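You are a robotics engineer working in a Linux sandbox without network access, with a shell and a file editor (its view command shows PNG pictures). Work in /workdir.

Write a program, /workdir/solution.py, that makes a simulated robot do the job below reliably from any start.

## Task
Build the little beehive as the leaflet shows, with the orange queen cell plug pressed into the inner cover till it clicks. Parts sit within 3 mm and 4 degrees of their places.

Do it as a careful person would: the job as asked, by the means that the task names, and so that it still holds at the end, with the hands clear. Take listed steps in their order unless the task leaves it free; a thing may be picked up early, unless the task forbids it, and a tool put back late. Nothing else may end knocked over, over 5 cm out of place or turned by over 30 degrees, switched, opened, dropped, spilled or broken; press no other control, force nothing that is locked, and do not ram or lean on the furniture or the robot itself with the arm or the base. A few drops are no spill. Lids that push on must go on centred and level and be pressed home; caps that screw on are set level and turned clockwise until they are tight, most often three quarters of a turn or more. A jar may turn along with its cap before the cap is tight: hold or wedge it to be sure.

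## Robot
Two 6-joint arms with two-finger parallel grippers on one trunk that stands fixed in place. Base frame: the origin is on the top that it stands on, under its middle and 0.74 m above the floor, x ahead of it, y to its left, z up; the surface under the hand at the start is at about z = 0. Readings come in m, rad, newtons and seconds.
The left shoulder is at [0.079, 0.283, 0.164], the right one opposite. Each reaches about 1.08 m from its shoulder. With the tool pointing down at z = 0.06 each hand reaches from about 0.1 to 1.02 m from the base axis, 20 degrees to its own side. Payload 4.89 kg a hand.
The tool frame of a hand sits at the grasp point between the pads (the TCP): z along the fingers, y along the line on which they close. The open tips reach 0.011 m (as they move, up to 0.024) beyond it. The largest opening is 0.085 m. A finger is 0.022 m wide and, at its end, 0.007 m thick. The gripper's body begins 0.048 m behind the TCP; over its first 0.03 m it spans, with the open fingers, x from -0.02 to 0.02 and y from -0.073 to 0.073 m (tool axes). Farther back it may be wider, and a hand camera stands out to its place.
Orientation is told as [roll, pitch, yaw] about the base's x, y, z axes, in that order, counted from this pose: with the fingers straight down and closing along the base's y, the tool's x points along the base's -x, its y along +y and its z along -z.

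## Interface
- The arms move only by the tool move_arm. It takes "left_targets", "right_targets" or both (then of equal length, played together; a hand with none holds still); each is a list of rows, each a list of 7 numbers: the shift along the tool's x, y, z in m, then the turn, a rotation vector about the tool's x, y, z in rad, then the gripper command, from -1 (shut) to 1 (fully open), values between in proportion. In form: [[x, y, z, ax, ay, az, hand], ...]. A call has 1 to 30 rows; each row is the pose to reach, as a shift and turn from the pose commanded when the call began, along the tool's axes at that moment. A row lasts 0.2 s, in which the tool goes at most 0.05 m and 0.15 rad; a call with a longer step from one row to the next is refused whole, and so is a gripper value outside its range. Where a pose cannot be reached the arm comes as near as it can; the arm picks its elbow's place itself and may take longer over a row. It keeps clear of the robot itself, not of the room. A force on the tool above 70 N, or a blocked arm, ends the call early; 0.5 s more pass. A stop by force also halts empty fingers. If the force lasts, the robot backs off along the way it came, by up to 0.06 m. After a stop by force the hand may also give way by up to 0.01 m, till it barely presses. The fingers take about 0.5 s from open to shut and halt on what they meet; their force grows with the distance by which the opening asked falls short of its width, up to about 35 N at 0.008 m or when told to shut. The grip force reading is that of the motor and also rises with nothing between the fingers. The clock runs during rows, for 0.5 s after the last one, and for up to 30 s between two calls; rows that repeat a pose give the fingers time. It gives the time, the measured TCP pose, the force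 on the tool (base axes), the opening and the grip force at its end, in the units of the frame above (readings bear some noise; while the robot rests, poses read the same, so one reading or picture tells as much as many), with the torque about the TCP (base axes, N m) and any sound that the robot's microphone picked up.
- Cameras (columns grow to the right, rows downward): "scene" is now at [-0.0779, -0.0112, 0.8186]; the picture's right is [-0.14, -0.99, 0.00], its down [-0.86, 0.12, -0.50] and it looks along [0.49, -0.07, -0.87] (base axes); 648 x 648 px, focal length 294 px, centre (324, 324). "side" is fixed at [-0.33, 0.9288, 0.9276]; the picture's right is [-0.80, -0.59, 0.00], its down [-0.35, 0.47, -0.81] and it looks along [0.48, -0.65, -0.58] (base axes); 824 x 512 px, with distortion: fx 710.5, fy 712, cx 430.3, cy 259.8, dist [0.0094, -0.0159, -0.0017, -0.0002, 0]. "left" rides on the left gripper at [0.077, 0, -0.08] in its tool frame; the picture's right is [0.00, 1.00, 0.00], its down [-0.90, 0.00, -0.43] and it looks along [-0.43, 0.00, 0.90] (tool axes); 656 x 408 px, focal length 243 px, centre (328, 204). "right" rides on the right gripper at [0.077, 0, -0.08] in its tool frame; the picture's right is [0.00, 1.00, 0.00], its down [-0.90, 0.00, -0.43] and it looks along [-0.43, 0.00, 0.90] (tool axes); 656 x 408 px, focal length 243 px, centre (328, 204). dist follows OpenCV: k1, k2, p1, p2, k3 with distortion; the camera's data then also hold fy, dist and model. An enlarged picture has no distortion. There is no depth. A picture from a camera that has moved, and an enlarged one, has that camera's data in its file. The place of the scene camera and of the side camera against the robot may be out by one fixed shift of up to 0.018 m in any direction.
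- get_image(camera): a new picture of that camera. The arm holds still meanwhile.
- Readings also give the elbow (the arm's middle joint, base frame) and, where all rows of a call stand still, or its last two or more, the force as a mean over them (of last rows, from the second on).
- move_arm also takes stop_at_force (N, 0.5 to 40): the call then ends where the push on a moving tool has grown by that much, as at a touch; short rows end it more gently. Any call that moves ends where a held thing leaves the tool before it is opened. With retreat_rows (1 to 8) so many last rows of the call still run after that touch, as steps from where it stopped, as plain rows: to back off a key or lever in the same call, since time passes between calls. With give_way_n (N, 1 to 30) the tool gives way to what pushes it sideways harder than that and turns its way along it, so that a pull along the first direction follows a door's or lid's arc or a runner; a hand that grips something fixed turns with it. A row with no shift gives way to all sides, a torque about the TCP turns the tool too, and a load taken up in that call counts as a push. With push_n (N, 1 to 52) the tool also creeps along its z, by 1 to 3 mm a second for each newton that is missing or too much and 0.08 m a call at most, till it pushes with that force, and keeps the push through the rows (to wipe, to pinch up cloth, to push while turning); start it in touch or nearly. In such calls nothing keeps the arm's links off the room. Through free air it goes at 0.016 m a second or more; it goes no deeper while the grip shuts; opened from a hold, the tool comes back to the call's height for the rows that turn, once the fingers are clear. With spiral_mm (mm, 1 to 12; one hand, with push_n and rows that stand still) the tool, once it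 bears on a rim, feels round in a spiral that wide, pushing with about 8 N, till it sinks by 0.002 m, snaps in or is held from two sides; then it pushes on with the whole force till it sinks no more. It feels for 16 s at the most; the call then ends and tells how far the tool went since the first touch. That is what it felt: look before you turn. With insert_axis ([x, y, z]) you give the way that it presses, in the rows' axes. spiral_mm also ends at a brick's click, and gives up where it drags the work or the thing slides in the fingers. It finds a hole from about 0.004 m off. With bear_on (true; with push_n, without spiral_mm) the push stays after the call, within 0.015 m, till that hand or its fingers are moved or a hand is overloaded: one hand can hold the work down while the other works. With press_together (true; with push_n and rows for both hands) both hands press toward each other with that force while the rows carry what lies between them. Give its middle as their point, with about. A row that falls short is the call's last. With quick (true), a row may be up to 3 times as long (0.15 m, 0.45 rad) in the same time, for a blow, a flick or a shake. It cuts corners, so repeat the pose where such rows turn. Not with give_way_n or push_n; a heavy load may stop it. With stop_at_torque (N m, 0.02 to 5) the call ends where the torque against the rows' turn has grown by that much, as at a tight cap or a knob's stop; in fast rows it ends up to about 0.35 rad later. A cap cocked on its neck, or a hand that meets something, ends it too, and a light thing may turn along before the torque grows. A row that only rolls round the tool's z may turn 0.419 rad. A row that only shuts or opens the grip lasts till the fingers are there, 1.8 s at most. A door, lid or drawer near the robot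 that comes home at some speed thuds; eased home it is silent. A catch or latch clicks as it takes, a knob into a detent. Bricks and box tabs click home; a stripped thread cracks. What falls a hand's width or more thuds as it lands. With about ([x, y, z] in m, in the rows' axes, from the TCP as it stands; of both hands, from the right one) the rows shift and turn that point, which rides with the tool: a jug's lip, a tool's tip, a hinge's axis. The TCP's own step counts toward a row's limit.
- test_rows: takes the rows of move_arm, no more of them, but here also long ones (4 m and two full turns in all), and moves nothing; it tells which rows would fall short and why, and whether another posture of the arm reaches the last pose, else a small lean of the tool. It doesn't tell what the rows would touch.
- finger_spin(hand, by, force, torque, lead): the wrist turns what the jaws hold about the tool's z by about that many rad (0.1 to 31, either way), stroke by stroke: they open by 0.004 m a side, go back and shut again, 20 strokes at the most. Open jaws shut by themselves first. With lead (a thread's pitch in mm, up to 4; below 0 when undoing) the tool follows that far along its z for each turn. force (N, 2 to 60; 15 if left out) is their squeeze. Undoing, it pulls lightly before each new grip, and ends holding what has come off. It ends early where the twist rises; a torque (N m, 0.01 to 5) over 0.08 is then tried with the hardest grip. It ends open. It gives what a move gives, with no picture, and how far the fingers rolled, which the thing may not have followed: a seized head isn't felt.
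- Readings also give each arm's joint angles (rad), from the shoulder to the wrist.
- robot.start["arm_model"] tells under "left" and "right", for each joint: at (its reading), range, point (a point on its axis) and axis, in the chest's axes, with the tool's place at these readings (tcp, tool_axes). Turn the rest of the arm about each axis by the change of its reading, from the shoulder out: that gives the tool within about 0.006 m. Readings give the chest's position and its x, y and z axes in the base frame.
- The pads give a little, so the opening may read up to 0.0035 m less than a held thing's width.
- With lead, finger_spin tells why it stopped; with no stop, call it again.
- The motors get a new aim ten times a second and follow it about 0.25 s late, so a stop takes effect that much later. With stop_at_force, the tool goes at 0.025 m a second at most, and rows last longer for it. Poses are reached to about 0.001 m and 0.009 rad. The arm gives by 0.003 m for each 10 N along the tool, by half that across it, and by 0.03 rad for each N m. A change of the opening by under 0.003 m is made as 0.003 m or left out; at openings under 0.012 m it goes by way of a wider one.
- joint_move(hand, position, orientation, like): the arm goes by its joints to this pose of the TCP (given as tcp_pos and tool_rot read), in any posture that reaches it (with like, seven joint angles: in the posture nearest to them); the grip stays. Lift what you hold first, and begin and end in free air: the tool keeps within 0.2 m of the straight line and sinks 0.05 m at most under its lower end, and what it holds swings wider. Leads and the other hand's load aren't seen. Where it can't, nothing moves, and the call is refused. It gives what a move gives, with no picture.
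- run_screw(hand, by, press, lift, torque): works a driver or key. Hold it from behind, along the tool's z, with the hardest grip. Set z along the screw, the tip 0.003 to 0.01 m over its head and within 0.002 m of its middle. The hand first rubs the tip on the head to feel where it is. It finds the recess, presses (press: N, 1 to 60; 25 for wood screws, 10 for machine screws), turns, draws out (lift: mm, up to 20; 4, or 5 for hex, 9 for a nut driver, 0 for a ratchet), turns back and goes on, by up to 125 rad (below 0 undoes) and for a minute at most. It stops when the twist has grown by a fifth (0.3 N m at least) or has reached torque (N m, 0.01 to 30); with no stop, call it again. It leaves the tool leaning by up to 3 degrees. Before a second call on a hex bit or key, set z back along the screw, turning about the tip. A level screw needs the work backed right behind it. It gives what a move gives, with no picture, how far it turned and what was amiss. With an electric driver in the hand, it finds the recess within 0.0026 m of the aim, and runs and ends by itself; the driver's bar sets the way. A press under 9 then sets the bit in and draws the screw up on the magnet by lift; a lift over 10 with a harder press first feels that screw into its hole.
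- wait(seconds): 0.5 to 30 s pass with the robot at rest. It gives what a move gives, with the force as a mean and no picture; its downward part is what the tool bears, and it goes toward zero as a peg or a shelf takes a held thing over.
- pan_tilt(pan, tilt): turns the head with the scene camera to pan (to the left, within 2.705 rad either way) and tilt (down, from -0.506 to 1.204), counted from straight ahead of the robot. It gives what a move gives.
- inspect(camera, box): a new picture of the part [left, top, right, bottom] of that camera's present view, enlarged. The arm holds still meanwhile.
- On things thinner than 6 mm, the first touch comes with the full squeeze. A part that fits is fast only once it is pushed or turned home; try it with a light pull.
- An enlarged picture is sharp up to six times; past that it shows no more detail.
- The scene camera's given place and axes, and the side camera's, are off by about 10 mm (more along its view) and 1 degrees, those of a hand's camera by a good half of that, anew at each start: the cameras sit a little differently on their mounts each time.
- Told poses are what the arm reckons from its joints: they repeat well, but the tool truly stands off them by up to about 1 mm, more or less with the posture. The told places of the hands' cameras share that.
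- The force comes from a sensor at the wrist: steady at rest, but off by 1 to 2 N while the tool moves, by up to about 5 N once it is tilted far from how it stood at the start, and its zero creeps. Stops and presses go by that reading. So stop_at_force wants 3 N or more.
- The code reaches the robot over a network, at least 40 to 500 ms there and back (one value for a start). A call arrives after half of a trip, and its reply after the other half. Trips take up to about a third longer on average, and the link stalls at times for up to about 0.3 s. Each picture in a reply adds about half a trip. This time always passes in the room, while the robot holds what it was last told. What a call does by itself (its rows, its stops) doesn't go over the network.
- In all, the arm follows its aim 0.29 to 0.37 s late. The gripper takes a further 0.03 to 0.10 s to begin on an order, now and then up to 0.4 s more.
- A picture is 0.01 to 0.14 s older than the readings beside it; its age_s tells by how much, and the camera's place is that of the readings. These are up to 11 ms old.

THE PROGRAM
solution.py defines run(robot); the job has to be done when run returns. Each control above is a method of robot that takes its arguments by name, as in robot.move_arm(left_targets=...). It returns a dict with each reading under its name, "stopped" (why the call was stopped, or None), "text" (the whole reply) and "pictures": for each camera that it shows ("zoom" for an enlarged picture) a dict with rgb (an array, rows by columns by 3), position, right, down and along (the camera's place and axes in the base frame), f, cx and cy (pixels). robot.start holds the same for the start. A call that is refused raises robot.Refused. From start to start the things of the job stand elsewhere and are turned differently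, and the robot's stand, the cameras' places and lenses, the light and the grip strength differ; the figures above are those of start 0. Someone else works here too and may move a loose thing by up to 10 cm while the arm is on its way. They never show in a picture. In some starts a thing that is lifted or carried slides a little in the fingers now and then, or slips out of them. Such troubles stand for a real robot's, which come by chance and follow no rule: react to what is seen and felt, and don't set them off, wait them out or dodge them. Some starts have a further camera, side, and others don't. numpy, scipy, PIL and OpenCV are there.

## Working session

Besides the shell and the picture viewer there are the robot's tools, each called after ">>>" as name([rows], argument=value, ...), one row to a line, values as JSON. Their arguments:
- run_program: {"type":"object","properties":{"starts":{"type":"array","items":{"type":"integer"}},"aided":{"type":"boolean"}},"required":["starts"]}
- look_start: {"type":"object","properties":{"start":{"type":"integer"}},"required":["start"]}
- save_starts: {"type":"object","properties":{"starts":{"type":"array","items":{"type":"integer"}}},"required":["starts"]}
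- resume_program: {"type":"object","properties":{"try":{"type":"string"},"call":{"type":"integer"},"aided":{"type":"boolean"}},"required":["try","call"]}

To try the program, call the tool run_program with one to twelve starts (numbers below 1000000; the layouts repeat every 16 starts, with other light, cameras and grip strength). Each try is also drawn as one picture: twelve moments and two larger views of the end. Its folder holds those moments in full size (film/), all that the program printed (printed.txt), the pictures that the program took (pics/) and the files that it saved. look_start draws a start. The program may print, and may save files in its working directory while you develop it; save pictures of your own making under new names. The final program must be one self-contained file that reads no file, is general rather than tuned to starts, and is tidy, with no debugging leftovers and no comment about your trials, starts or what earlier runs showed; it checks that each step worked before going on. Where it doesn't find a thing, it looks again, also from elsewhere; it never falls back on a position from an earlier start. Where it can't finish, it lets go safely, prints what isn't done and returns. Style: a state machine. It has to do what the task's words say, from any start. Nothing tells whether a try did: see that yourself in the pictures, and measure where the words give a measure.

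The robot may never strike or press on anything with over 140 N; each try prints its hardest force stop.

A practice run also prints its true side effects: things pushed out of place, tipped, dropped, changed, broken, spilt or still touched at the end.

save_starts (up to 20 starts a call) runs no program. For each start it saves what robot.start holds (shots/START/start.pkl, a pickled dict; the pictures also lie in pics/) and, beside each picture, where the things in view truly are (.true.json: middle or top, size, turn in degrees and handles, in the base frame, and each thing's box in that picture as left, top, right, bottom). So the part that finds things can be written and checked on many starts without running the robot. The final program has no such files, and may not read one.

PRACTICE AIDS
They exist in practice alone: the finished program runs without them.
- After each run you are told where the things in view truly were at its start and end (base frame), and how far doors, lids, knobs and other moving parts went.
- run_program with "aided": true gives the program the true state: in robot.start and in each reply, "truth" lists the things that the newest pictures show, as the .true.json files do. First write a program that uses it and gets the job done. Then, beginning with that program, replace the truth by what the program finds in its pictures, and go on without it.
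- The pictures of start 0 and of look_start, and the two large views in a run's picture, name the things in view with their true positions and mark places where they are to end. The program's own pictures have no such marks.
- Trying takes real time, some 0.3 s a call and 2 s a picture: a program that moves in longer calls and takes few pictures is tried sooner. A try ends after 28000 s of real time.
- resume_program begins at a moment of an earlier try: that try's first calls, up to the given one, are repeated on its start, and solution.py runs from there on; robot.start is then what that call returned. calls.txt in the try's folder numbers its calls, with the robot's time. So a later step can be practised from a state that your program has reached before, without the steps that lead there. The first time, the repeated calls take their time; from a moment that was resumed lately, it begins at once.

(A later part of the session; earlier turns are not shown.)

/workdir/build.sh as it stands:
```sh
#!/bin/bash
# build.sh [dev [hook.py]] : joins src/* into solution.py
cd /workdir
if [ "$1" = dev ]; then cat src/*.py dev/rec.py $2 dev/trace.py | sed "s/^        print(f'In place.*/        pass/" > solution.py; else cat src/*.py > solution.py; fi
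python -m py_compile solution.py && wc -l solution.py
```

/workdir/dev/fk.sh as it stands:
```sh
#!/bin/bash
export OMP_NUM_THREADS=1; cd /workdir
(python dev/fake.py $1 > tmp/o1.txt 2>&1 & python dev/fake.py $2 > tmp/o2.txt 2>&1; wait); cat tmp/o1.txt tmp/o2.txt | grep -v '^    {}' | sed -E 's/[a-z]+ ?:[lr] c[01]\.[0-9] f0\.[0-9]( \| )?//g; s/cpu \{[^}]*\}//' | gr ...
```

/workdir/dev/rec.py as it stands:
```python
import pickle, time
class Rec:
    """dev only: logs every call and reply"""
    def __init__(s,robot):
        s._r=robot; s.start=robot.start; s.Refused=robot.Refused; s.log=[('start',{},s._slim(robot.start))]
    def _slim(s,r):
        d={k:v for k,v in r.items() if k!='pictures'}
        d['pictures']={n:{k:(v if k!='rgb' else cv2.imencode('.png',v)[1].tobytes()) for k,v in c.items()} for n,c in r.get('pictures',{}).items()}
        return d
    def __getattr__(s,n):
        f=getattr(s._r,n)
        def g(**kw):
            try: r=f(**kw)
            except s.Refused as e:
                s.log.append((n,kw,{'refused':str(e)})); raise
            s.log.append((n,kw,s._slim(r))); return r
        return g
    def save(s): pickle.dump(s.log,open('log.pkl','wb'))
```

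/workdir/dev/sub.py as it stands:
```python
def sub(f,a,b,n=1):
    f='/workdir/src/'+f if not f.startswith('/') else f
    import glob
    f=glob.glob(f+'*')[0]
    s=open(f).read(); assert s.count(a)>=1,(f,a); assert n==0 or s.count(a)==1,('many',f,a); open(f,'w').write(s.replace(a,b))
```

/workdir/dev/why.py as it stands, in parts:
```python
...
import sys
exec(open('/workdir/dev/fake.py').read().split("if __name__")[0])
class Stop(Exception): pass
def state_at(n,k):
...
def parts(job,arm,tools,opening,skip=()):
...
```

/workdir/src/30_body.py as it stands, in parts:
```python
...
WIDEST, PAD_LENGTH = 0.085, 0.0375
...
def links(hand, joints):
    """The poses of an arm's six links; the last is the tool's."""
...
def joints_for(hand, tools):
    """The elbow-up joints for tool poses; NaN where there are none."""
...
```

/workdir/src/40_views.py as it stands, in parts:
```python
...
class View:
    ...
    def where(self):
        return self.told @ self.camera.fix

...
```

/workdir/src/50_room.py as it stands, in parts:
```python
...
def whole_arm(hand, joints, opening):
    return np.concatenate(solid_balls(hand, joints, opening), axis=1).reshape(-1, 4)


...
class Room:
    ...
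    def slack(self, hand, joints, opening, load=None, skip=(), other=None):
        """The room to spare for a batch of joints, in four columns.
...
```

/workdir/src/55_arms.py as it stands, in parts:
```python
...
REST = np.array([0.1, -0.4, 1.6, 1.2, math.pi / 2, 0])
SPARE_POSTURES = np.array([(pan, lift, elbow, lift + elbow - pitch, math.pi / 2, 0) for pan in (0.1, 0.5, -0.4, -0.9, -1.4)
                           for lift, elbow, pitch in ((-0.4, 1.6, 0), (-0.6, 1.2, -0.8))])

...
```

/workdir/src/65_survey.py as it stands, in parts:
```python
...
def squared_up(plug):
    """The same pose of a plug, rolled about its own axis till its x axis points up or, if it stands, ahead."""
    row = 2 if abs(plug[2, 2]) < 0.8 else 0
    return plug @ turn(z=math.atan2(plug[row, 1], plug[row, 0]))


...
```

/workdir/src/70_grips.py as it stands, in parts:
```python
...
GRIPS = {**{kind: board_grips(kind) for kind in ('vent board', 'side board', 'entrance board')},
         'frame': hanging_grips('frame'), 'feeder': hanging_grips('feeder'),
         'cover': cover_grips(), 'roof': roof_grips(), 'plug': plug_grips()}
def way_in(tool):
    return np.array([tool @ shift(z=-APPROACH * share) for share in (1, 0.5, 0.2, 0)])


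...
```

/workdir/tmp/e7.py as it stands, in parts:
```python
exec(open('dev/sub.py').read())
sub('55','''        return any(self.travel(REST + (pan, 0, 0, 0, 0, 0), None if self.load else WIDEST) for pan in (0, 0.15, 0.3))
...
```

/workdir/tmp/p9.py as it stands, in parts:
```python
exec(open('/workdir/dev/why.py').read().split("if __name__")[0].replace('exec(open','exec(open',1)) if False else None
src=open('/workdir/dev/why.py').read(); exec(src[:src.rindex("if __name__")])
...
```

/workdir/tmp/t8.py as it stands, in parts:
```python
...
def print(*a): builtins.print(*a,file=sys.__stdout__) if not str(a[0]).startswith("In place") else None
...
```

```bash
cd /workdir && export OMP_NUM_THREADS=1; cat > tmp/p11.py <<'E'
src=open('/workdir/dev/why.py').read(); exec(src[:src.rindex("if __name__")])
job=state_at(11,9); L,R=job.arms.values(); goal=np.array([1.16,0.77,1.12,1.9,1.57,-0.37])
for post in SPARE_POSTURES:
    o=whole_arm('right',post,WIDEST)
    print(post[:3],'own',(job.room.slack('right',post,WIDEST)[0]*1e3).round(),'goal',(job.room.slack('left',goal,.04,other=o)[0]*1e3).round(),'way',(job.room.slack('left',np.linspace(REST,goal,9),.04,other=o)[:,3]*1e3).round())
print([ (l[0,:3,3]) for l in links('left',goal)])
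t=[t for t in job.room.things if t.kind=='plug'][0]; t.where=squared_up(t.where)
for g in GRIPS['plug']:
    tool=t.where@g.tool
    if g.flaw<1 and abs(g.tool[1,3])<.002 and g.tool[0,3]>0: print(g.flaw,tool[:3,2],parts(job,R,way_in(tool),g.opening),joints_for('right',tool)[0])
E
python tmp/p11.py 2>&1| cut -c1-200
```

```text
[ 0.1 -0.4  1.6] own [43. 37. 45. 60.] goal [43. 37. 45. 39.] way [ 60.  60.  60.  60.  60.  43. -41. -25.  39.]
[ 0.1 -0.6  1.2] own [43. -9. 45. 60.] goal [43. 37. 45. 55.] way [60. 60. 60. 60. 60. 60. 60. 60. 55.]
[ 0.5 -0.4  1.6] own [43. 37. 45. 60.] goal [43. 37. 45. 10.] way [ 60.  60.  60.  60.  60.  28.  -5. -34.  10.]
[ 0.5 -0.6  1.2] own [43. -9. 45. 60.] goal [43. 37. 45. 60.] way [60. 60. 60. 60. 60. 60. 60. 60. 60.]
[-0.4 -0.4  1.6] own [43. 37. 45. 60.] goal [ 43.  37.  45. -10.] way [ 60.  60.  60.  60.  60.  60.  60.  60. -10.]
[-0.4 -0.6  1.2] own [43. -9. 45. 60.] goal [ 43.  37.  45. -10.] way [ 60.  60.  60.  60.  60.  60.  60.  60. -10.]
[-0.9 -0.4  1.6] own [43. 37. 45. 60.] goal [ 43.  37.  45. -72.] way [ 60.  60.  60.  60.  60.  60.  60.  26. -72.]
[-0.9 -0.6  1.2] own [43. -9. 45. 60.] goal [ 43.  37.  45. -72.] way [ 60.  60.  60.  60.  60.  60.  60.  33. -72.]
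[-1.4 -0.4  1.6] own [43. 37. 45. 60.] goal [ 43.  37.  45. -94.] way [ 60.  60.  60.  60.  60.  60.  52. -14. -94.]
[-1.4 -0.6  1.2] own [43. -9. 45. 60.] goal [  43.   37.   45. -104.] way [  60.   60.   60.   60.   60.   60.   14.  -38. -104.]
[array([0.06, 0.42, 0.16]), array([0.06, 0.42, 0.16]), array([0.18, 0.15, 0.47]), array([ 0.33, -0.19,  0.35]), array([ 0.24, -0.34,  0.35]), array([ 0.24, -0.34,  0.11])]
0.75 [-0.03  0.97 -0.26] fore-31 hand-21 table-18 selfu-4 el2.68 [-1.27  0.34  2.68  1.71  1.31  0.86]
0.75 [-0.03  0.97 -0.26] fore-31 hand-22 table-33 selfu-4 el2.68 [-1.27  0.34  2.68  1.71  1.31 -2.29]
0.0 [-0.02  0.5  -0.87] noik [nan nan nan nan nan nan]
0.0 [-0.02  0.5  -0.87] noik [nan nan nan nan nan nan]
0.25 [-0.02  0.71 -0.71] noik [nan nan nan nan nan nan]
0.25 [-0.02  0.71 -0.71] noik [nan nan nan nan nan nan]
0.25 [-0.01  0.26 -0.97] noik [nan nan nan nan nan nan]
0.25 [-0.01  0.26 -0.97] noik [nan nan nan nan nan nan]
0.5 [-0.03  0.87 -0.5 ] hand-8 selfb-35 selfu-43 el2.76 [-1.24 -0.02  2.76  1.71  1.31  0.15]
0.5 [-0.03  0.87 -0.5 ] noik [nan nan nan nan nan nan]
0.75 [-0.03  0.97 -0.26] fore-31 hand-29 table-18 selfb-8 selfu-22 el2.68 [-1.27  0.34  2.68  1.71  1.31  0.07]
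0.75 [-0.03  0.97 -0.26] noik [nan nan nan nan nan nan]
0.38333333333333336 [-0.    0.12 -0.99] noik [nan nan nan nan nan nan]
0.38333333333333336 [-0.    0.12 -0.99] noik [nan nan nan nan nan nan]
0.5 [-0. -0. -1.] noik [nan nan nan nan nan nan]
0.5 [-0. -0. -1.] noik [nan nan nan nan nan nan]
0.6166666666666667 [ 0.   -0.12 -0.99] noik [nan nan nan nan nan nan]
0.6166666666666667 [ 0.   -0.12 -0.99] noik [nan nan nan nan nan nan]
0.75 [ 0.01 -0.26 -0.97] noik [nan nan nan nan nan nan]
0.75 [ 0.01 -0.26 -0.97] noik [nan nan nan nan nan nan]
0.75 [-0.03  0.97 -0.26] fore-31 hand-28 table-18 selfb-1 selfu-20 el2.68 [-1.27  0.34  2.68  1.71  1.31 -0.72]
0.75 [-0.03  0.97 -0.26] fore-31 hand-30 table-33 el2.68 [-1.27  0.34  2.68  1.71  1.31  2.43]
0.75 [-0.03  0.97 -0.26] fore-31 hand-21 table-29 selfu-5 el2.68 [-1.27  0.34  2.68  1.71  1.31 -1.5 ]
0.75 [-0.03  0.97 -0.26] fore-31 hand-21 table-29 selfu-5 el2.68 [-1.27  0.34  2.68  1.71  1.31  1.64]
```

```bash
cd /workdir && export OMP_NUM_THREADS=1; cat > tmp/e8.py <<'E'
exec(open('dev/sub.py').read())
sub('55','((-0.4, 1.6, 0), (-0.6, 1.2, -0.8))','((-0.4, 1.6, 0), (-0.45, 1.3, -0.9))')
E
python tmp/e8.py; dev/fk.sh "1:1 1:2 1:3 1:4 1:5 5:3" "11:1 11:2 11:3 11:4 11:5 11:6"
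```

```text
1 done 11 sim 447 calls 239  []
    side :r c5.1 f1.0 | 
1 done 11 sim 438 calls 237  []
    side :r c5.2 f0.7 | 
1 done 11 sim 450 calls 240  []
    side :r c5.0 f1.0 | 
    {'finish': [43, 37, 45, 2]}
1 done 11 sim 451 calls 240  []
    side :r c5.0 f1.0 | 
1 done 11 sim 446 calls 238  []
    side :r c5.0 f1.0 | 
5 done 11 sim 439 calls 239  []
    plug:r c2.7 f0.6 | 
    {'grasp': [29, 3, 0, 44]}
11 done 11 sim 433 calls 234  []
    plug:l c3.1 f0.4 | 
11 done 11 sim 443 calls 237  []
    plug:l c3.1 f0.4 | 
11 done 11 sim 446 calls 239  []
    plug:l c3.1 f0.4 | 
11 done 11 sim 432 calls 233  []
    plug:l c3.1 f0.4 | 
11 done 11 sim 445 calls 238  []
    plug:l c3.1 f0.4 | 
11 done 11 sim 449 calls 241  []
    plug:l c3.1 f0.4 | 
```

```bash
cd /workdir && cat > tmp/hook_up.py <<'E'
def dev_hook(job):
    run0=job.run
    def r():
        run0(); job.robot.pan_tilt(pan=0.0,tilt=-0.3); job.robot.get_image(camera='scene')
    job.run=r
E
./build.sh dev tmp/hook_up.py
```

```text
2161 solution.py
```

>>> run_program(starts=[113,117,123,125,126,121,127,122,124,115,116,119], aided=true)

```text
start 113: the program ran to its end; ended at 726 s after 378 calls; force stops 0; side effects: none; picture: runs/013_start113/film.png
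truly, at the start (base frame, m): hive floor middle [0.418, 0.192, 0.068], turned -106.0 degrees; blue side board middle [0.233, 0.495, 0.069], turned -100.0 degrees; blue side board middle [0.276, 0.487, 0.069], turned -100.0 degrees; yellow entrance board middle [0.319, 0.479, 0.069], turned -100.0 degrees; white vent board middle [0.362, 0.471, 0.069], turned -100.0 degrees; wax frame middle [0.176, 0.022, 0.058], turned -82.0 degrees; wax frame middle [0.183, -0.023, 0.058], turned -82.0 degrees; wax frame middle [0.189, -0.069, 0.058], turned -82.0 degrees; fondant feeder middle [0.395, -0.224, 0.05], turned 29.0 degrees; inner cover middle [0.495, 0.456, 0.014], turned -89.0 degrees; hive roof middle [0.567, -0.122, 0.034], turned 84.0 degrees; queen cell plug middle [0.111, 0.175, 0.008], turned -99.0 degrees; beehive leaflet middle [0.707, 0.495, 0.133], turned -85.0 degrees; board rack middle [0.298, 0.483, 0.013], turned -100.0 degrees; cell block middle [0.226, 0.17, 0.017], turned -90.0 degrees; frame rack middle [0.183, -0.023, 0.011], turned -82.0 degrees
truly, at the end (base frame, m): hive floor middle [0.418, 0.192, 0.068], turned -106.0 degrees; blue side board middle [0.406, 0.095, 0.075], turned -16.0 degrees; blue side board middle [0.459, 0.281, 0.075], turned 164.0 degrees; yellow entrance board middle [0.368, 0.207, 0.075], turned -106.0 degrees; white vent board middle [0.497, 0.169, 0.075], turned -106.0 degrees; wax frame middle [0.437, 0.207, 0.076], turned -106.0 degrees; wax frame middle [0.449, 0.246, 0.076], turned -106.0 degrees; wax frame middle [0.427, 0.17, 0.076], turned -106.0 degrees; fondant feeder middle [0.415, 0.131, 0.076], turned 74.0 degrees; inner cover middle [0.433, 0.188, 0.144], turned -106.0 degrees; hive roof middle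 [0.433, 0.188, 0.154], turned 74.0 degrees; queen cell plug middle [0.444, 0.226, 0.133], turned 51.0 degrees
Setback: the frame has slipped out of the right hand
The hive is built.
calls 378 cpu 88

start 117: the program ran to its end; ended at 668 s after 365 calls; force stops 0; side effects: none; picture: runs/013_start117/film.png
truly, at the start (base frame, m): hive floor middle [0.401, 0.017, 0.068], turned 97.0 degrees; blue side board middle [0.167, 0.237, 0.069], turned -67.0 degrees; blue side board middle [0.2, 0.251, 0.069], turned -67.0 degrees; yellow entrance board middle [0.241, 0.268, 0.069], turned -67.0 degrees; white vent board middle [0.281, 0.286, 0.069], turned -67.0 degrees; wax frame middle [0.213, -0.191, 0.058], turned -86.0 degrees; wax frame middle [0.216, -0.237, 0.058], turned -86.0 degrees; wax frame middle [0.219, -0.283, 0.058], turned -86.0 degrees; fondant feeder middle [0.349, -0.402, 0.05], turned -64.0 degrees; inner cover middle [0.455, 0.283, 0.014], turned -103.0 degrees; hive roof middle [0.554, -0.281, 0.034], turned -79.0 degrees; queen cell plug middle [0.117, 0.059, 0.008], turned 30.0 degrees; board rack middle [0.221, 0.26, 0.013], turned -67.0 degrees; beehive leaflet middle [0.706, 0.251, 0.133], turned -91.0 degrees; cell block middle [0.226, -0.03, 0.017], turned -90.0 degrees; frame rack middle [0.216, -0.237, 0.011], turned -86.0 degrees
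truly, at the end (base frame, m): hive floor middle [0.401, 0.017, 0.068], turned 97.0 degrees; blue side board middle [0.375, 0.111, 0.075], turned 7.0 degrees; blue side board middle [0.397, -0.081, 0.075], turned 7.0 degrees; yellow entrance board middle [0.453, 0.022, 0.075], turned -83.0 degrees; white vent board middle [0.319, 0.007, 0.075], turned -83.0 degrees; wax frame middle [0.387, -0.006, 0.076], turned -83.0 degrees; wax frame middle [0.393, -0.045, 0.076], turned -83.0 degrees; wax frame middle [0.384, 0.034, 0.076], turned -84.0 degrees; fondant feeder middle [0.379, 0.075, 0.076], turned -83.0 degrees; inner cover middle [0.385, 0.015, 0.144], turned 97.0 degrees; hive roof middle [0.385, 0.015, 0.154], turned 97.0 degrees; queen cell plug middle [0.389, -0.024, 0.133], turned -79.0 degrees
Setback: the frame has slipped out of the right hand
The hive is built.
calls 365 cpu 81

start 123: the program ran to its end; ended at 814 s after 423 calls; force stops 0; side effects: none; picture: runs/013_start123/film.png
truly, at the start (base frame, m): hive floor middle [0.426, -0.196, 0.068], turned -78.0 degrees; blue side board middle [0.207, 0.097, 0.069], turned -106.0 degrees; blue side board middle [0.249, 0.085, 0.069], turned -106.0 degrees; yellow entrance board middle [0.291, 0.072, 0.069], turned -106.0 degrees; white vent board middle [0.333, 0.06, 0.069], turned -106.0 degrees; wax frame middle [0.303, -0.432, 0.058], turned -125.0 degrees; wax frame middle [0.277, -0.47, 0.058], turned -125.0 degrees; wax frame middle [0.251, -0.507, 0.058], turned -125.0 degrees; fondant feeder middle [0.2, -0.634, 0.05], turned -101.0 degrees; inner cover middle [0.484, 0.105, 0.014], turned -99.0 degrees; hive roof middle [0.528, -0.519, 0.034], turned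 -118.0 degrees; queen cell plug middle [0.242, -0.321, 0.008], turned 92.0 degrees; beehive leaflet middle [0.709, -0.053, 0.133], turned -87.0 degrees; hand brush middle [0.74, -0.62, 0.039], turned -82.0 degrees
truly, at the end (base frame, m): hive floor middle [0.426, -0.196, 0.068], turned -78.0 degrees; blue side board middle [0.46, -0.288, 0.075], turned -168.0 degrees; blue side board middle [0.421, -0.099, 0.075], turned 12.0 degrees; yellow entrance board middle [0.375, -0.207, 0.075], turned -78.0 degrees; white vent board middle [0.506, -0.18, 0.075], turned -78.0 degrees; wax frame middle [0.428, -0.135, 0.076], turned -79.0 degrees; wax frame middle [0.436, -0.174, 0.076], turned -79.0 degrees; wax frame middle [0.445, -0.213, 0.076], turned -79.0 degrees; fondant feeder middle [0.453, -0.253, 0.076], turned -78.0 degrees; inner cover middle [0.439, -0.194, 0.144], turned -78.0 degrees; hive roof middle [0.441, -0.194, 0.154], turned 102.0 degrees; queen cell plug middle [0.431, -0.154, 0.133], turned 42.0 degrees
Setback: the entrance board has slipped out of the left hand
The hive is built.
calls 423 cpu 171

start 125: the program ran to its end; ended at 633 s after 371 calls; force stops 0; side effects: none; picture: runs/013_start125/film.png
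truly, at the start (base frame, m): hive floor middle [0.42, 0.015, 0.068], turned -101.0 degrees; blue side board middle [0.138, 0.259, 0.069], turned -77.0 degrees; blue side board middle [0.181, 0.269, 0.069], turned -77.0 degrees; yellow entrance board middle [0.221, 0.279, 0.069], turned -77.0 degrees; white vent board middle [0.259, 0.287, 0.069], turned -77.0 degrees; wax frame middle [0.201, -0.131, 0.058], turned -83.0 degrees; wax frame middle [0.206, -0.177, 0.058], turned -83.0 degrees; wax frame middle [0.212, -0.223, 0.058], turned -83.0 degrees; fondant feeder middle [0.247, -0.437, 0.05], turned -166.0 degrees; inner cover middle [0.438, 0.288, 0.014], turned -81.0 degrees; hive roof middle [0.438, -0.272, 0.034], turned -78.0 degrees; board rack middle [0.194, 0.272, 0.013], turned -77.0 degrees; hand brush middle [0.69, -0.42, 0.039], turned -82.0 degrees; cell block middle [0.176, -0.03, 0.017], turned -90.0 degrees; beehive leaflet middle [0.656, 0.279, 0.133], turned -90.0 degrees
truly, at the end (base frame, m): hive floor middle [0.42, 0.014, 0.068], turned -101.0 degrees; blue side board middle [0.454, 0.106, 0.075], turned -11.0 degrees; blue side board middle [0.416, -0.083, 0.075], turned -11.0 degrees; yellow entrance board middle [0.369, 0.025, 0.075], turned -101.0 degrees; white vent board middle [0.501, -0.001, 0.075], turned -101.0 degrees; wax frame middle [0.432, -0.007, 0.076], turned -101.0 degrees; wax frame middle [0.439, 0.032, 0.076], turned -101.0 degrees; wax frame middle [0.447, 0.071, 0.076], turned -101.0 degrees; fondant feeder middle [0.424, -0.046, 0.076], turned 79.0 degrees; inner cover middle [0.435, 0.012, 0.144], turned -101.0 degrees; hive roof middle [0.434, 0.011, 0.154], turned 78.0 degrees
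Setback: the roof has slipped out of the right hand
The hive is built.
calls 371 cpu 79

start 126: the program ran to its end; ended at 605 s after 358 calls; force stops 0; side effects: none; picture: runs/013_start126/film.png
truly, at the start (base frame, m): hive floor middle [0.45, -0.002, 0.068], turned -162.0 degrees; blue side board middle [0.122, 0.156, 0.069], turned -110.0 degrees; blue side board middle [0.164, 0.141, 0.069], turned -110.0 degrees; yellow entrance board middle [0.205, 0.126, 0.069], turned -110.0 degrees; white vent board middle [0.246, 0.111, 0.069], turned -110.0 degrees; wax frame middle [0.323, -0.201, 0.058], turned -106.0 degrees; wax frame middle [0.31, -0.245, 0.058], turned -106.0 degrees; wax frame middle [0.298, -0.289, 0.058], turned -106.0 degrees; fondant feeder middle [0.279, -0.493, 0.05], turned -12.0 degrees; inner cover middle [0.479, 0.279, 0.014], turned -86.0 degrees; hive roof middle [0.549, -0.323, 0.034], turned -109.0 degrees; queen cell plug middle [0.149, -0.2, 0.008], turned -173.0 degrees; beehive leaflet middle [0.721, 0.271, 0.133], turned -91.0 degrees; hand brush middle [0.74, -0.42, 0.039], turned -82.0 degrees; frame rack middle [0.31, -0.245, 0.011], turned -106.0 degrees
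truly, at the end (base frame, m): hive floor middle [0.45, -0.002, 0.068], turned -162.0 degrees; blue side board middle [0.362, -0.045, 0.075], turned -72.0 degrees; blue side board middle [0.547, 0.014, 0.075], turned -72.0 degrees; yellow entrance board middle [0.434, 0.047, 0.075], turned 17.0 degrees; white vent board middle [0.475, -0.08, 0.075], turned 18.0 degrees; wax frame middle [0.474, -0.011, 0.076], turned 18.0 degrees; wax frame middle [0.512, 0.002, 0.076], turned 18.0 degrees; wax frame middle [0.435, -0.022, 0.076], turned 18.0 degrees; fondant feeder middle [0.397, -0.035, 0.076], turned -162.0 degrees; inner cover middle [0.455, -0.016, 0.144], turned -163.0 degrees; hive roof middle [0.454, -0.016, 0.154], turned -162.0 degrees; queen cell plug middle [0.493, -0.004, 0.133], turned 104.0 degrees; frame rack middle [0.31, -0.245, 0.011], turned -106.0 degrees
The hive is built.
calls 358 cpu 79

start 121: the program ran to its end; ended at 746 s after 415 calls; force stops 0; side effects: none; picture: runs/013_start121/film.png
truly, at the start (base frame, m): hive floor middle [0.414, -0.035, 0.068], turned -178.0 degrees; blue side board middle [0.178, 0.187, 0.069], turned -58.0 degrees; blue side board middle [0.216, 0.21, 0.069], turned -58.0 degrees; yellow entrance board middle [0.253, 0.233, 0.069], turned -58.0 degrees; white vent board middle [0.29, 0.256, 0.069], turned -58.0 degrees; wax frame middle [0.208, -0.145, 0.019], turned 87.0 degrees; wax frame middle [0.205, -0.17, 0.04], turned 87.0 degrees; wax frame middle [0.256, -0.245, 0.041], turned -81.0 degrees; fondant feeder middle [0.253, -0.416, 0.05], turned 106.0 degrees; inner cover middle [0.475, 0.313, 0.014], turned -98.0 degrees; hive roof middle [0.548, -0.346, 0.034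], turned -64.0 degrees; queen cell plug middle [0.136, 0.018, 0.008], turned -174.0 degrees; beehive leaflet middle [0.687, 0.3, 0.133], turned -90.0 degrees; hand brush middle [0.74, -0.42, 0.039], turned -82.0 degrees; cell block middle [0.226, -0.03, 0.017], turned -90.0 degrees; board rack middle [0.234, 0.221, 0.013], turned -58.0 degrees
truly, at the end (base frame, m): hive floor middle [0.414, -0.035, 0.068], turned -178.0 degrees; blue side board middle [0.318, -0.053, 0.075], turned -88.0 degrees; blue side board middle [0.51, -0.048, 0.075], turned -89.0 degrees; yellow entrance board middle [0.412, 0.017, 0.075], turned 2.0 degrees; white vent board middle [0.416, -0.116, 0.075], turned 1.0 degrees; wax frame middle [0.395, -0.051, 0.076], turned -178.0 degrees; wax frame middle [0.434, -0.049, 0.076], turned -178.0 degrees; wax frame middle [0.474, -0.049, 0.076], turned -178.0 degrees; inner cover middle [0.414, -0.05, 0.144], turned -178.0 degrees; hive roof middle [0.415, -0.051, 0.154], turned 1.0 degrees; queen cell plug middle [0.454, -0.049, 0.133], turned 51.0 degrees
The hive is built.
calls 415 cpu 121

start 127: the program ran to its end; ended at 585 s after 343 calls; force stops 0; side effects: none; picture: runs/013_start127/film.png
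truly, at the start (base frame, m): hive floor middle [0.457, -0.106, 0.068], turned 104.0 degrees; blue side board middle [0.187, 0.16, 0.069], turned -74.0 degrees; blue side board middle [0.229, 0.173, 0.069], turned -74.0 degrees; yellow entrance board middle [0.272, 0.185, 0.069], turned -74.0 degrees; white vent board middle [0.314, 0.198, 0.069], turned -74.0 degrees; wax frame middle [0.305, -0.314, 0.058], turned -98.0 degrees; wax frame middle [0.298, -0.36, 0.058], turned -98.0 degrees; wax frame middle [0.292, -0.405, 0.058], turned -98.0 degrees; fondant feeder middle [0.204, -0.57, 0.05], turned 61.0 degrees; inner cover middle [0.485, 0.247, 0.014], turned 96.0 degrees; hive roof middle [0.533, -0.494, 0.034], turned -176.0 degrees; queen cell plug middle [0.119, -0.201, 0.008], turned -101.0 degrees; beehive leaflet middle [0.725, 0.162, 0.133], turned -90.0 degrees; board rack middle [0.25, 0.179, 0.013], turned -74.0 degrees; frame rack middle [0.298, -0.36, 0.011], turned -98.0 degrees
truly, at the end (base frame, m): hive floor middle [0.457, -0.106, 0.068], turned 104.0 degrees; blue side board middle [0.419, -0.015, 0.075], turned 14.0 degrees; blue side board middle [0.465, -0.203, 0.075], turned 14.0 degrees; yellow entrance board middle [0.507, -0.094, 0.075], turned -76.0 degrees; white vent board middle [0.377, -0.126, 0.075], turned -76.0 degrees; wax frame middle [0.456, -0.168, 0.076], turned -77.0 degrees; wax frame middle [0.446, -0.129, 0.076], turned -77.0 degrees; wax frame middle [0.438, -0.091, 0.076], turned -77.0 degrees; fondant feeder middle [0.428, -0.052, 0.076], turned 104.0 degrees; inner cover middle [0.442, -0.11, 0.144], turned 104.0 degrees; hive roof middle [0.442, -0.109, 0.154], turned -76.0 degrees; queen cell plug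 middle [0.451, -0.149, 0.133], turned -28.0 degrees
The hive is built.
calls 343 cpu 72

start 122: the program ran to its end; ended at 828 s after 366 calls; force stops 0; side effects: none; picture: runs/013_start122/film.png
truly, at the start (base frame, m): hive floor middle [0.403, -0.132, 0.068], turned 173.0 degrees; blue side board middle [0.122, 0.094, 0.069], turned -58.0 degrees; blue side board middle [0.16, 0.117, 0.069], turned -58.0 degrees; yellow entrance board middle [0.197, 0.14, 0.069], turned -58.0 degrees; white vent board middle [0.235, 0.163, 0.069], turned -58.0 degrees; wax frame middle [0.336, -0.323, 0.058], turned -92.0 degrees; wax frame middle [0.335, -0.369, 0.058], turned -92.0 degrees; wax frame middle [0.334, -0.415, 0.058], turned -92.0 degrees; fondant feeder middle [0.333, -0.533, 0.05], turned -42.0 degrees; inner cover middle [0.44, 0.238, 0.014], turned -122.0 degrees; hive roof middle [0.54, -0.424, 0.034], turned 87.0 degrees; queen cell plug middle [0.192, -0.192, 0.008], turned -26.0 degrees; beehive leaflet middle [0.717, 0.199, 0.133], turned -92.0 degrees; frame rack middle [0.335, -0.369, 0.011], turned -92.0 degrees; hand brush middle [0.74, -0.52, 0.039], turned -82.0 degrees
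truly, at the end (base frame, m): hive floor middle [0.403, -0.132, 0.068], turned 173.0 degrees; blue side board middle [0.305, -0.136, 0.075], turned -97.0 degrees; blue side board middle [0.498, -0.159, 0.075], turned -97.0 degrees; yellow entrance board middle [0.409, -0.08, 0.075], turned -7.0 degrees; white vent board middle [0.393, -0.214, 0.075], turned -7.0 degrees; wax frame middle [0.461, -0.154, 0.076], turned -7.0 degrees; wax frame middle [0.422, -0.149, 0.076], turned -7.0 degrees; wax frame middle [0.382, -0.145, 0.076], turned -7.0 degrees; fondant feeder middle [0.342, -0.14, 0.076], turned 173.0 degrees; inner cover middle [0.402, -0.148, 0.144], turned 173.0 degrees; hive roof middle [0.4, -0.148, 0.154], turned 173.0 degrees; queen cell plug middle [0.442, -0.153, 0.133], turned 14.0 degrees
The hive is built.
calls 366 cpu 123

start 124: the program ran to its end; ended at 633 s after 367 calls; force stops 0; side effects: none; picture: runs/013_start124/film.png
truly, at the start (base frame, m): hive floor middle [0.371, -0.128, 0.068], turned -81.0 degrees; blue side board middle [0.146, 0.084, 0.069], turned -53.0 degrees; blue side board middle [0.181, 0.111, 0.069], turned -53.0 degrees; yellow entrance board middle [0.216, 0.137, 0.069], turned -53.0 degrees; white vent board middle [0.251, 0.164, 0.069], turned -53.0 degrees; wax frame middle [0.244, -0.301, 0.058], turned -96.0 degrees; wax frame middle [0.239, -0.347, 0.058], turned -96.0 degrees; wax frame middle [0.233, -0.392, 0.058], turned -96.0 degrees; fondant feeder middle [0.175, -0.566, 0.05], turned 115.0 degrees; inner cover middle [0.429, 0.224, 0.014], turned 93.0 degrees; hive roof middle [0.448, -0.538, 0.034], turned 177.0 degrees; queen cell plug middle [0.053, -0.199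, 0.008], turned -95.0 degrees; beehive leaflet middle [0.648, 0.039, 0.133], turned -89.0 degrees; hand brush middle [0.69, -0.57, 0.039], turned -82.0 degrees; frame rack middle [0.239, -0.347, 0.011], turned -96.0 degrees
truly, at the end (base frame, m): hive floor middle [0.371, -0.127, 0.068], turned -81.0 degrees; blue side board middle [0.402, -0.221, 0.075], turned 9.0 degrees; blue side board middle [0.372, -0.029, 0.075], turned 9.0 degrees; yellow entrance board middle [0.32, -0.136, 0.075], turned -81.0 degrees; white vent board middle [0.453, -0.114, 0.075], turned -81.0 degrees; wax frame middle [0.378, -0.065, 0.076], turned -81.0 degrees; wax frame middle [0.383, -0.105, 0.076], turned -81.0 degrees; wax frame middle [0.388, -0.144, 0.076], turned -81.0 degrees; fondant feeder middle [0.395, -0.184, 0.076], turned 99.0 degrees; inner cover middle [0.385, -0.125, 0.144], turned -81.0 degrees; hive roof middle [0.385, -0.124, 0.154], turned -81.0 degrees; queen cell plug middle [0.379, -0.085, 0.133], turned 74.0 degrees
The hive is built.
calls 367 cpu 90

start 115: the program ran to its end; ended at 727 s after 360 calls; force stops 0; side effects: none; picture: runs/013_start115/film.png
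truly, at the start (base frame, m): hive floor middle [0.425, -0.006, 0.068], turned -90.0 degrees; blue side board middle [0.175, 0.299, 0.069], turned -108.0 degrees; blue side board middle [0.216, 0.286, 0.069], turned -108.0 degrees; yellow entrance board middle [0.258, 0.272, 0.069], turned -108.0 degrees; white vent board middle [0.3, 0.258, 0.069], turned -108.0 degrees; wax frame middle [0.239, -0.201, 0.058], turned -110.0 degrees; wax frame middle [0.223, -0.245, 0.058], turned -110.0 degrees; wax frame middle [0.207, -0.288, 0.058], turned -110.0 degrees; fondant feeder middle [0.401, -0.334, 0.05], turned 20.0 degrees; inner cover middle [0.464, 0.293, 0.014], turned 73.0 degrees; hive roof middle [0.586, -0.287, 0.034], turned -89.0 degrees; queen cell plug middle [0.251, 0.038, 0.008], turned -68.0 degrees; beehive leaflet middle [0.702, 0.285, 0.133], turned -89.0 degrees; board rack middle [0.237, 0.279, 0.013], turned -108.0 degrees
truly, at the end (base frame, m): hive floor middle [0.425, -0.006, 0.068], turned -90.0 degrees; blue side board middle [0.438, -0.103, 0.075], turned 0.0 degrees; blue side board middle [0.441, 0.091, 0.075], turned 179.0 degrees; yellow entrance board middle [0.373, -0.005, 0.075], turned 89.0 degrees; white vent board middle [0.508, -0.007, 0.075], turned 89.0 degrees; wax frame middle [0.442, 0.054, 0.076], turned -90.0 degrees; wax frame middle [0.443, 0.013, 0.076], turned -91.0 degrees; wax frame middle [0.441, -0.026, 0.076], turned 90.0 degrees; fondant feeder middle [0.44, -0.067, 0.076], turned 89.0 degrees; inner cover middle [0.441, -0.007, 0.144], turned -91.0 degrees; hive roof middle [0.442, -0.006, 0.154], turned 89.0 degrees; queen cell plug middle [0.442, 0.033, 0.133], turned 17.0 degrees
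The hive is built.
calls 360 cpu 112

start 116: the program ran to its end; ended at 684 s after 385 calls; force stops 0; side effects: none; picture: runs/013_start116/film.png
truly, at the start (base frame, m): hive floor middle [0.406, 0.01, 0.068], turned -85.0 degrees; blue side board middle [0.148, 0.231, 0.069], turned -75.0 degrees; blue side board middle [0.19, 0.243, 0.069], turned -75.0 degrees; yellow entrance board middle [0.226, 0.253, 0.069], turned -75.0 degrees; white vent board middle [0.267, 0.265, 0.069], turned -75.0 degrees; wax frame middle [0.311, -0.166, 0.058], turned -113.0 degrees; wax frame middle [0.294, -0.209, 0.058], turned -113.0 degrees; wax frame middle [0.276, -0.251, 0.058], turned -113.0 degrees; fondant feeder middle [0.285, -0.445, 0.05], turned -167.0 degrees; inner cover middle [0.412, 0.324, 0.014], turned -82.0 degrees; hive roof middle [0.569, -0.273, 0.034], turned -101.0 degrees; queen cell plug middle [0.189, 0.083, 0.008], turned -149.0 degrees; board rack middle [0.204, 0.246, 0.013], turned -75.0 degrees; hand brush middle [0.74, -0.42, 0.039], turned -82.0 degrees; cell block middle [0.226, -0.03, 0.017], turned -90.0 degrees
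truly, at the end (base frame, m): hive floor middle [0.406, 0.01, 0.068], turned -85.0 degrees; blue side board middle [0.43, -0.085, 0.075], turned 5.0 degrees; blue side board middle [0.412, 0.107, 0.075], turned 5.0 degrees; yellow entrance board middle [0.487, 0.017, 0.075], turned -85.0 degrees; white vent board middle [0.354, 0.005, 0.075], turned -85.0 degrees; wax frame middle [0.419, 0.031, 0.076], turned -85.0 degrees; wax frame middle [0.426, -0.049, 0.076], turned -85.0 degrees; wax frame middle [0.422, -0.009, 0.076], turned -85.0 degrees; fondant feeder middle [0.416, 0.071, 0.076], turned -85.0 degrees; inner cover middle [0.421, 0.012, 0.144], turned 95.0 degrees; hive roof middle [0.421, 0.012, 0.154], turned -84.0 degrees; queen cell plug middle [0.424, -0.028, 0.133], turned -15.0 degrees
Setback: the feeder has slipped out of the right hand
The hive is built.
calls 385 cpu 93

start 119: the program ran to its end; ended at 744 s after 431 calls; force stops 0; side effects: none; picture: runs/013_start119/film.png
truly, at the start (base frame, m): hive floor middle [0.438, -0.132, 0.068], turned -92.0 degrees; blue side board middle [0.193, 0.096, 0.069], turned -91.0 degrees; blue side board middle [0.237, 0.096, 0.069], turned -91.0 degrees; yellow entrance board middle [0.281, 0.095, 0.069], turned -91.0 degrees; white vent board middle [0.325, 0.094, 0.069], turned -91.0 degrees; wax frame middle [0.308, -0.312, 0.058], turned -117.0 degrees; wax frame middle [0.287, -0.353, 0.058], turned -117.0 degrees; wax frame middle [0.267, -0.394, 0.058], turned -117.0 degrees; fondant feeder middle [0.178, -0.535, 0.05], turned -18.0 degrees; inner cover middle [0.468, 0.191, 0.014], turned -91.0 degrees; hive roof middle [0.49, -0.468, 0.034], turned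 87.0 degrees; queen cell plug middle [0.229, -0.209, 0.008], turned 157.0 degrees; beehive leaflet middle [0.693, 0.216, 0.133], turned -92.0 degrees; board rack middle [0.259, 0.095, 0.013], turned -91.0 degrees; frame rack middle [0.287, -0.353, 0.011], turned -117.0 degrees
truly, at the end (base frame, m): hive floor middle [0.438, -0.132, 0.068], turned -92.0 degrees; blue side board middle [0.45, -0.229, 0.075], turned -2.0 degrees; blue side board middle [0.456, -0.036, 0.075], turned -2.0 degrees; yellow entrance board middle [0.385, -0.131, 0.075], turned -92.0 degrees; white vent board middle [0.52, -0.134, 0.075], turned -92.0 degrees; wax frame middle [0.455, -0.073, 0.076], turned -92.0 degrees; wax frame middle [0.453, -0.112, 0.076], turned -92.0 degrees; wax frame middle [0.452, -0.152, 0.076], turned -91.0 degrees; fondant feeder middle [0.45, -0.192, 0.076], turned 89.0 degrees; inner cover middle [0.452, -0.133, 0.144], turned -92.0 degrees; hive roof middle [0.452, -0.132, 0.154], turned -91.0 degrees; queen cell plug middle [0.453, -0.093, 0.133], turned 22.0 degrees
Setback: the roof is not where it was
Setback: the roof is not where it was
Setback: the roof is not where it was
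The hive is built.
calls 431 cpu 97
```

```bash
cd /workdir; ls runs/013_start116; cat runs/013_start116/printed.txt | head; grep -rl "truly" runs/013_start116 --include=*.txt --include=*.json | head; python dev/ev.py runs/013_start116 all 0 0 | head -30
```

```text
calls.txt
events.pkl
film
film.png
log.pkl
pics
printed.txt
solution.py
Setback: the feeder has slipped out of the right hand
The hive is built.
calls 385 cpu 93
0 57 hive lllllrrrrrsslr  [  30.18    2.71    0.   -179.79    0.01]
1 57 stock lllllrrrrrsslr cpu 20.1 13
     leaflet [-8.39 -2.07 -0.49  0.21  0.01] e0.53 c0.48 s8.91
     roof [0.64 0.01 0.82 0.09 0.15] e0.74 c0.86 s17.98
     feeder [ 0.93 -0.17  0.58  0.69  0.53] e0.77 c0.83 s8.67
     side board [-0.16 -0.63 -0.77 -0.04  0.01] e0.75 c0.84 s8.37
     side board [-0.28 -0.96 -0.37  0.32 -0.27] e0.81 c0.72 s8.80
     entrance board [-0.78 -0.26  0.22 -0.02  0.23] e0.79 c0.82 s11.82
     vent board [ 0.18  0.01  0.61 -0.17  0.31] e0.77 c0.56 s12.44
     cover [-0.76 -0.59  0.25 -0.24  0.29] e0.81 c0.95 s14.28
     frame [ 0.92 -0.7  -0.07  0.67  0.28] e0.74 c0.83 s19.74
     frame [ 0.08 -0.12 -0.01  0.52  0.36] e0.83 c0.82 s13.64
     frame [ 0.43 -0.86  0.17  0.58  0.64] e0.80 c0.84 s11.31
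     plug [-0.07 -1.13  0.45  0.   -0.98] e0.81 c0.85 s18.38
2 63 vent board sl  err [ 0.76  0.67 -1.78  0.08  0.14] was [ 0.2  0.   0.6 -0.2  0.3] e0.90 c0.13 s2.60
3 73 vent board slr  err [ 0.95 -0.4  -0.44  0.56 -0.09] was [ 0.9 -1.1  5.5  0.4 -0.7] e0.86 c0.65 s4.08
4 73 hive slr  [  30.39    2.68    0.   -179.82    0.01]
5 82 hive slr  [  30.02    2.78    0.   -179.79    0.01]
6 82 vent board slr  err [-0.32 -0.21 -0.17  0.17  0.08] was [ 0.4 -0.2 -0.8  0.3  0.4] e0.91 c0.35 s3.13
```

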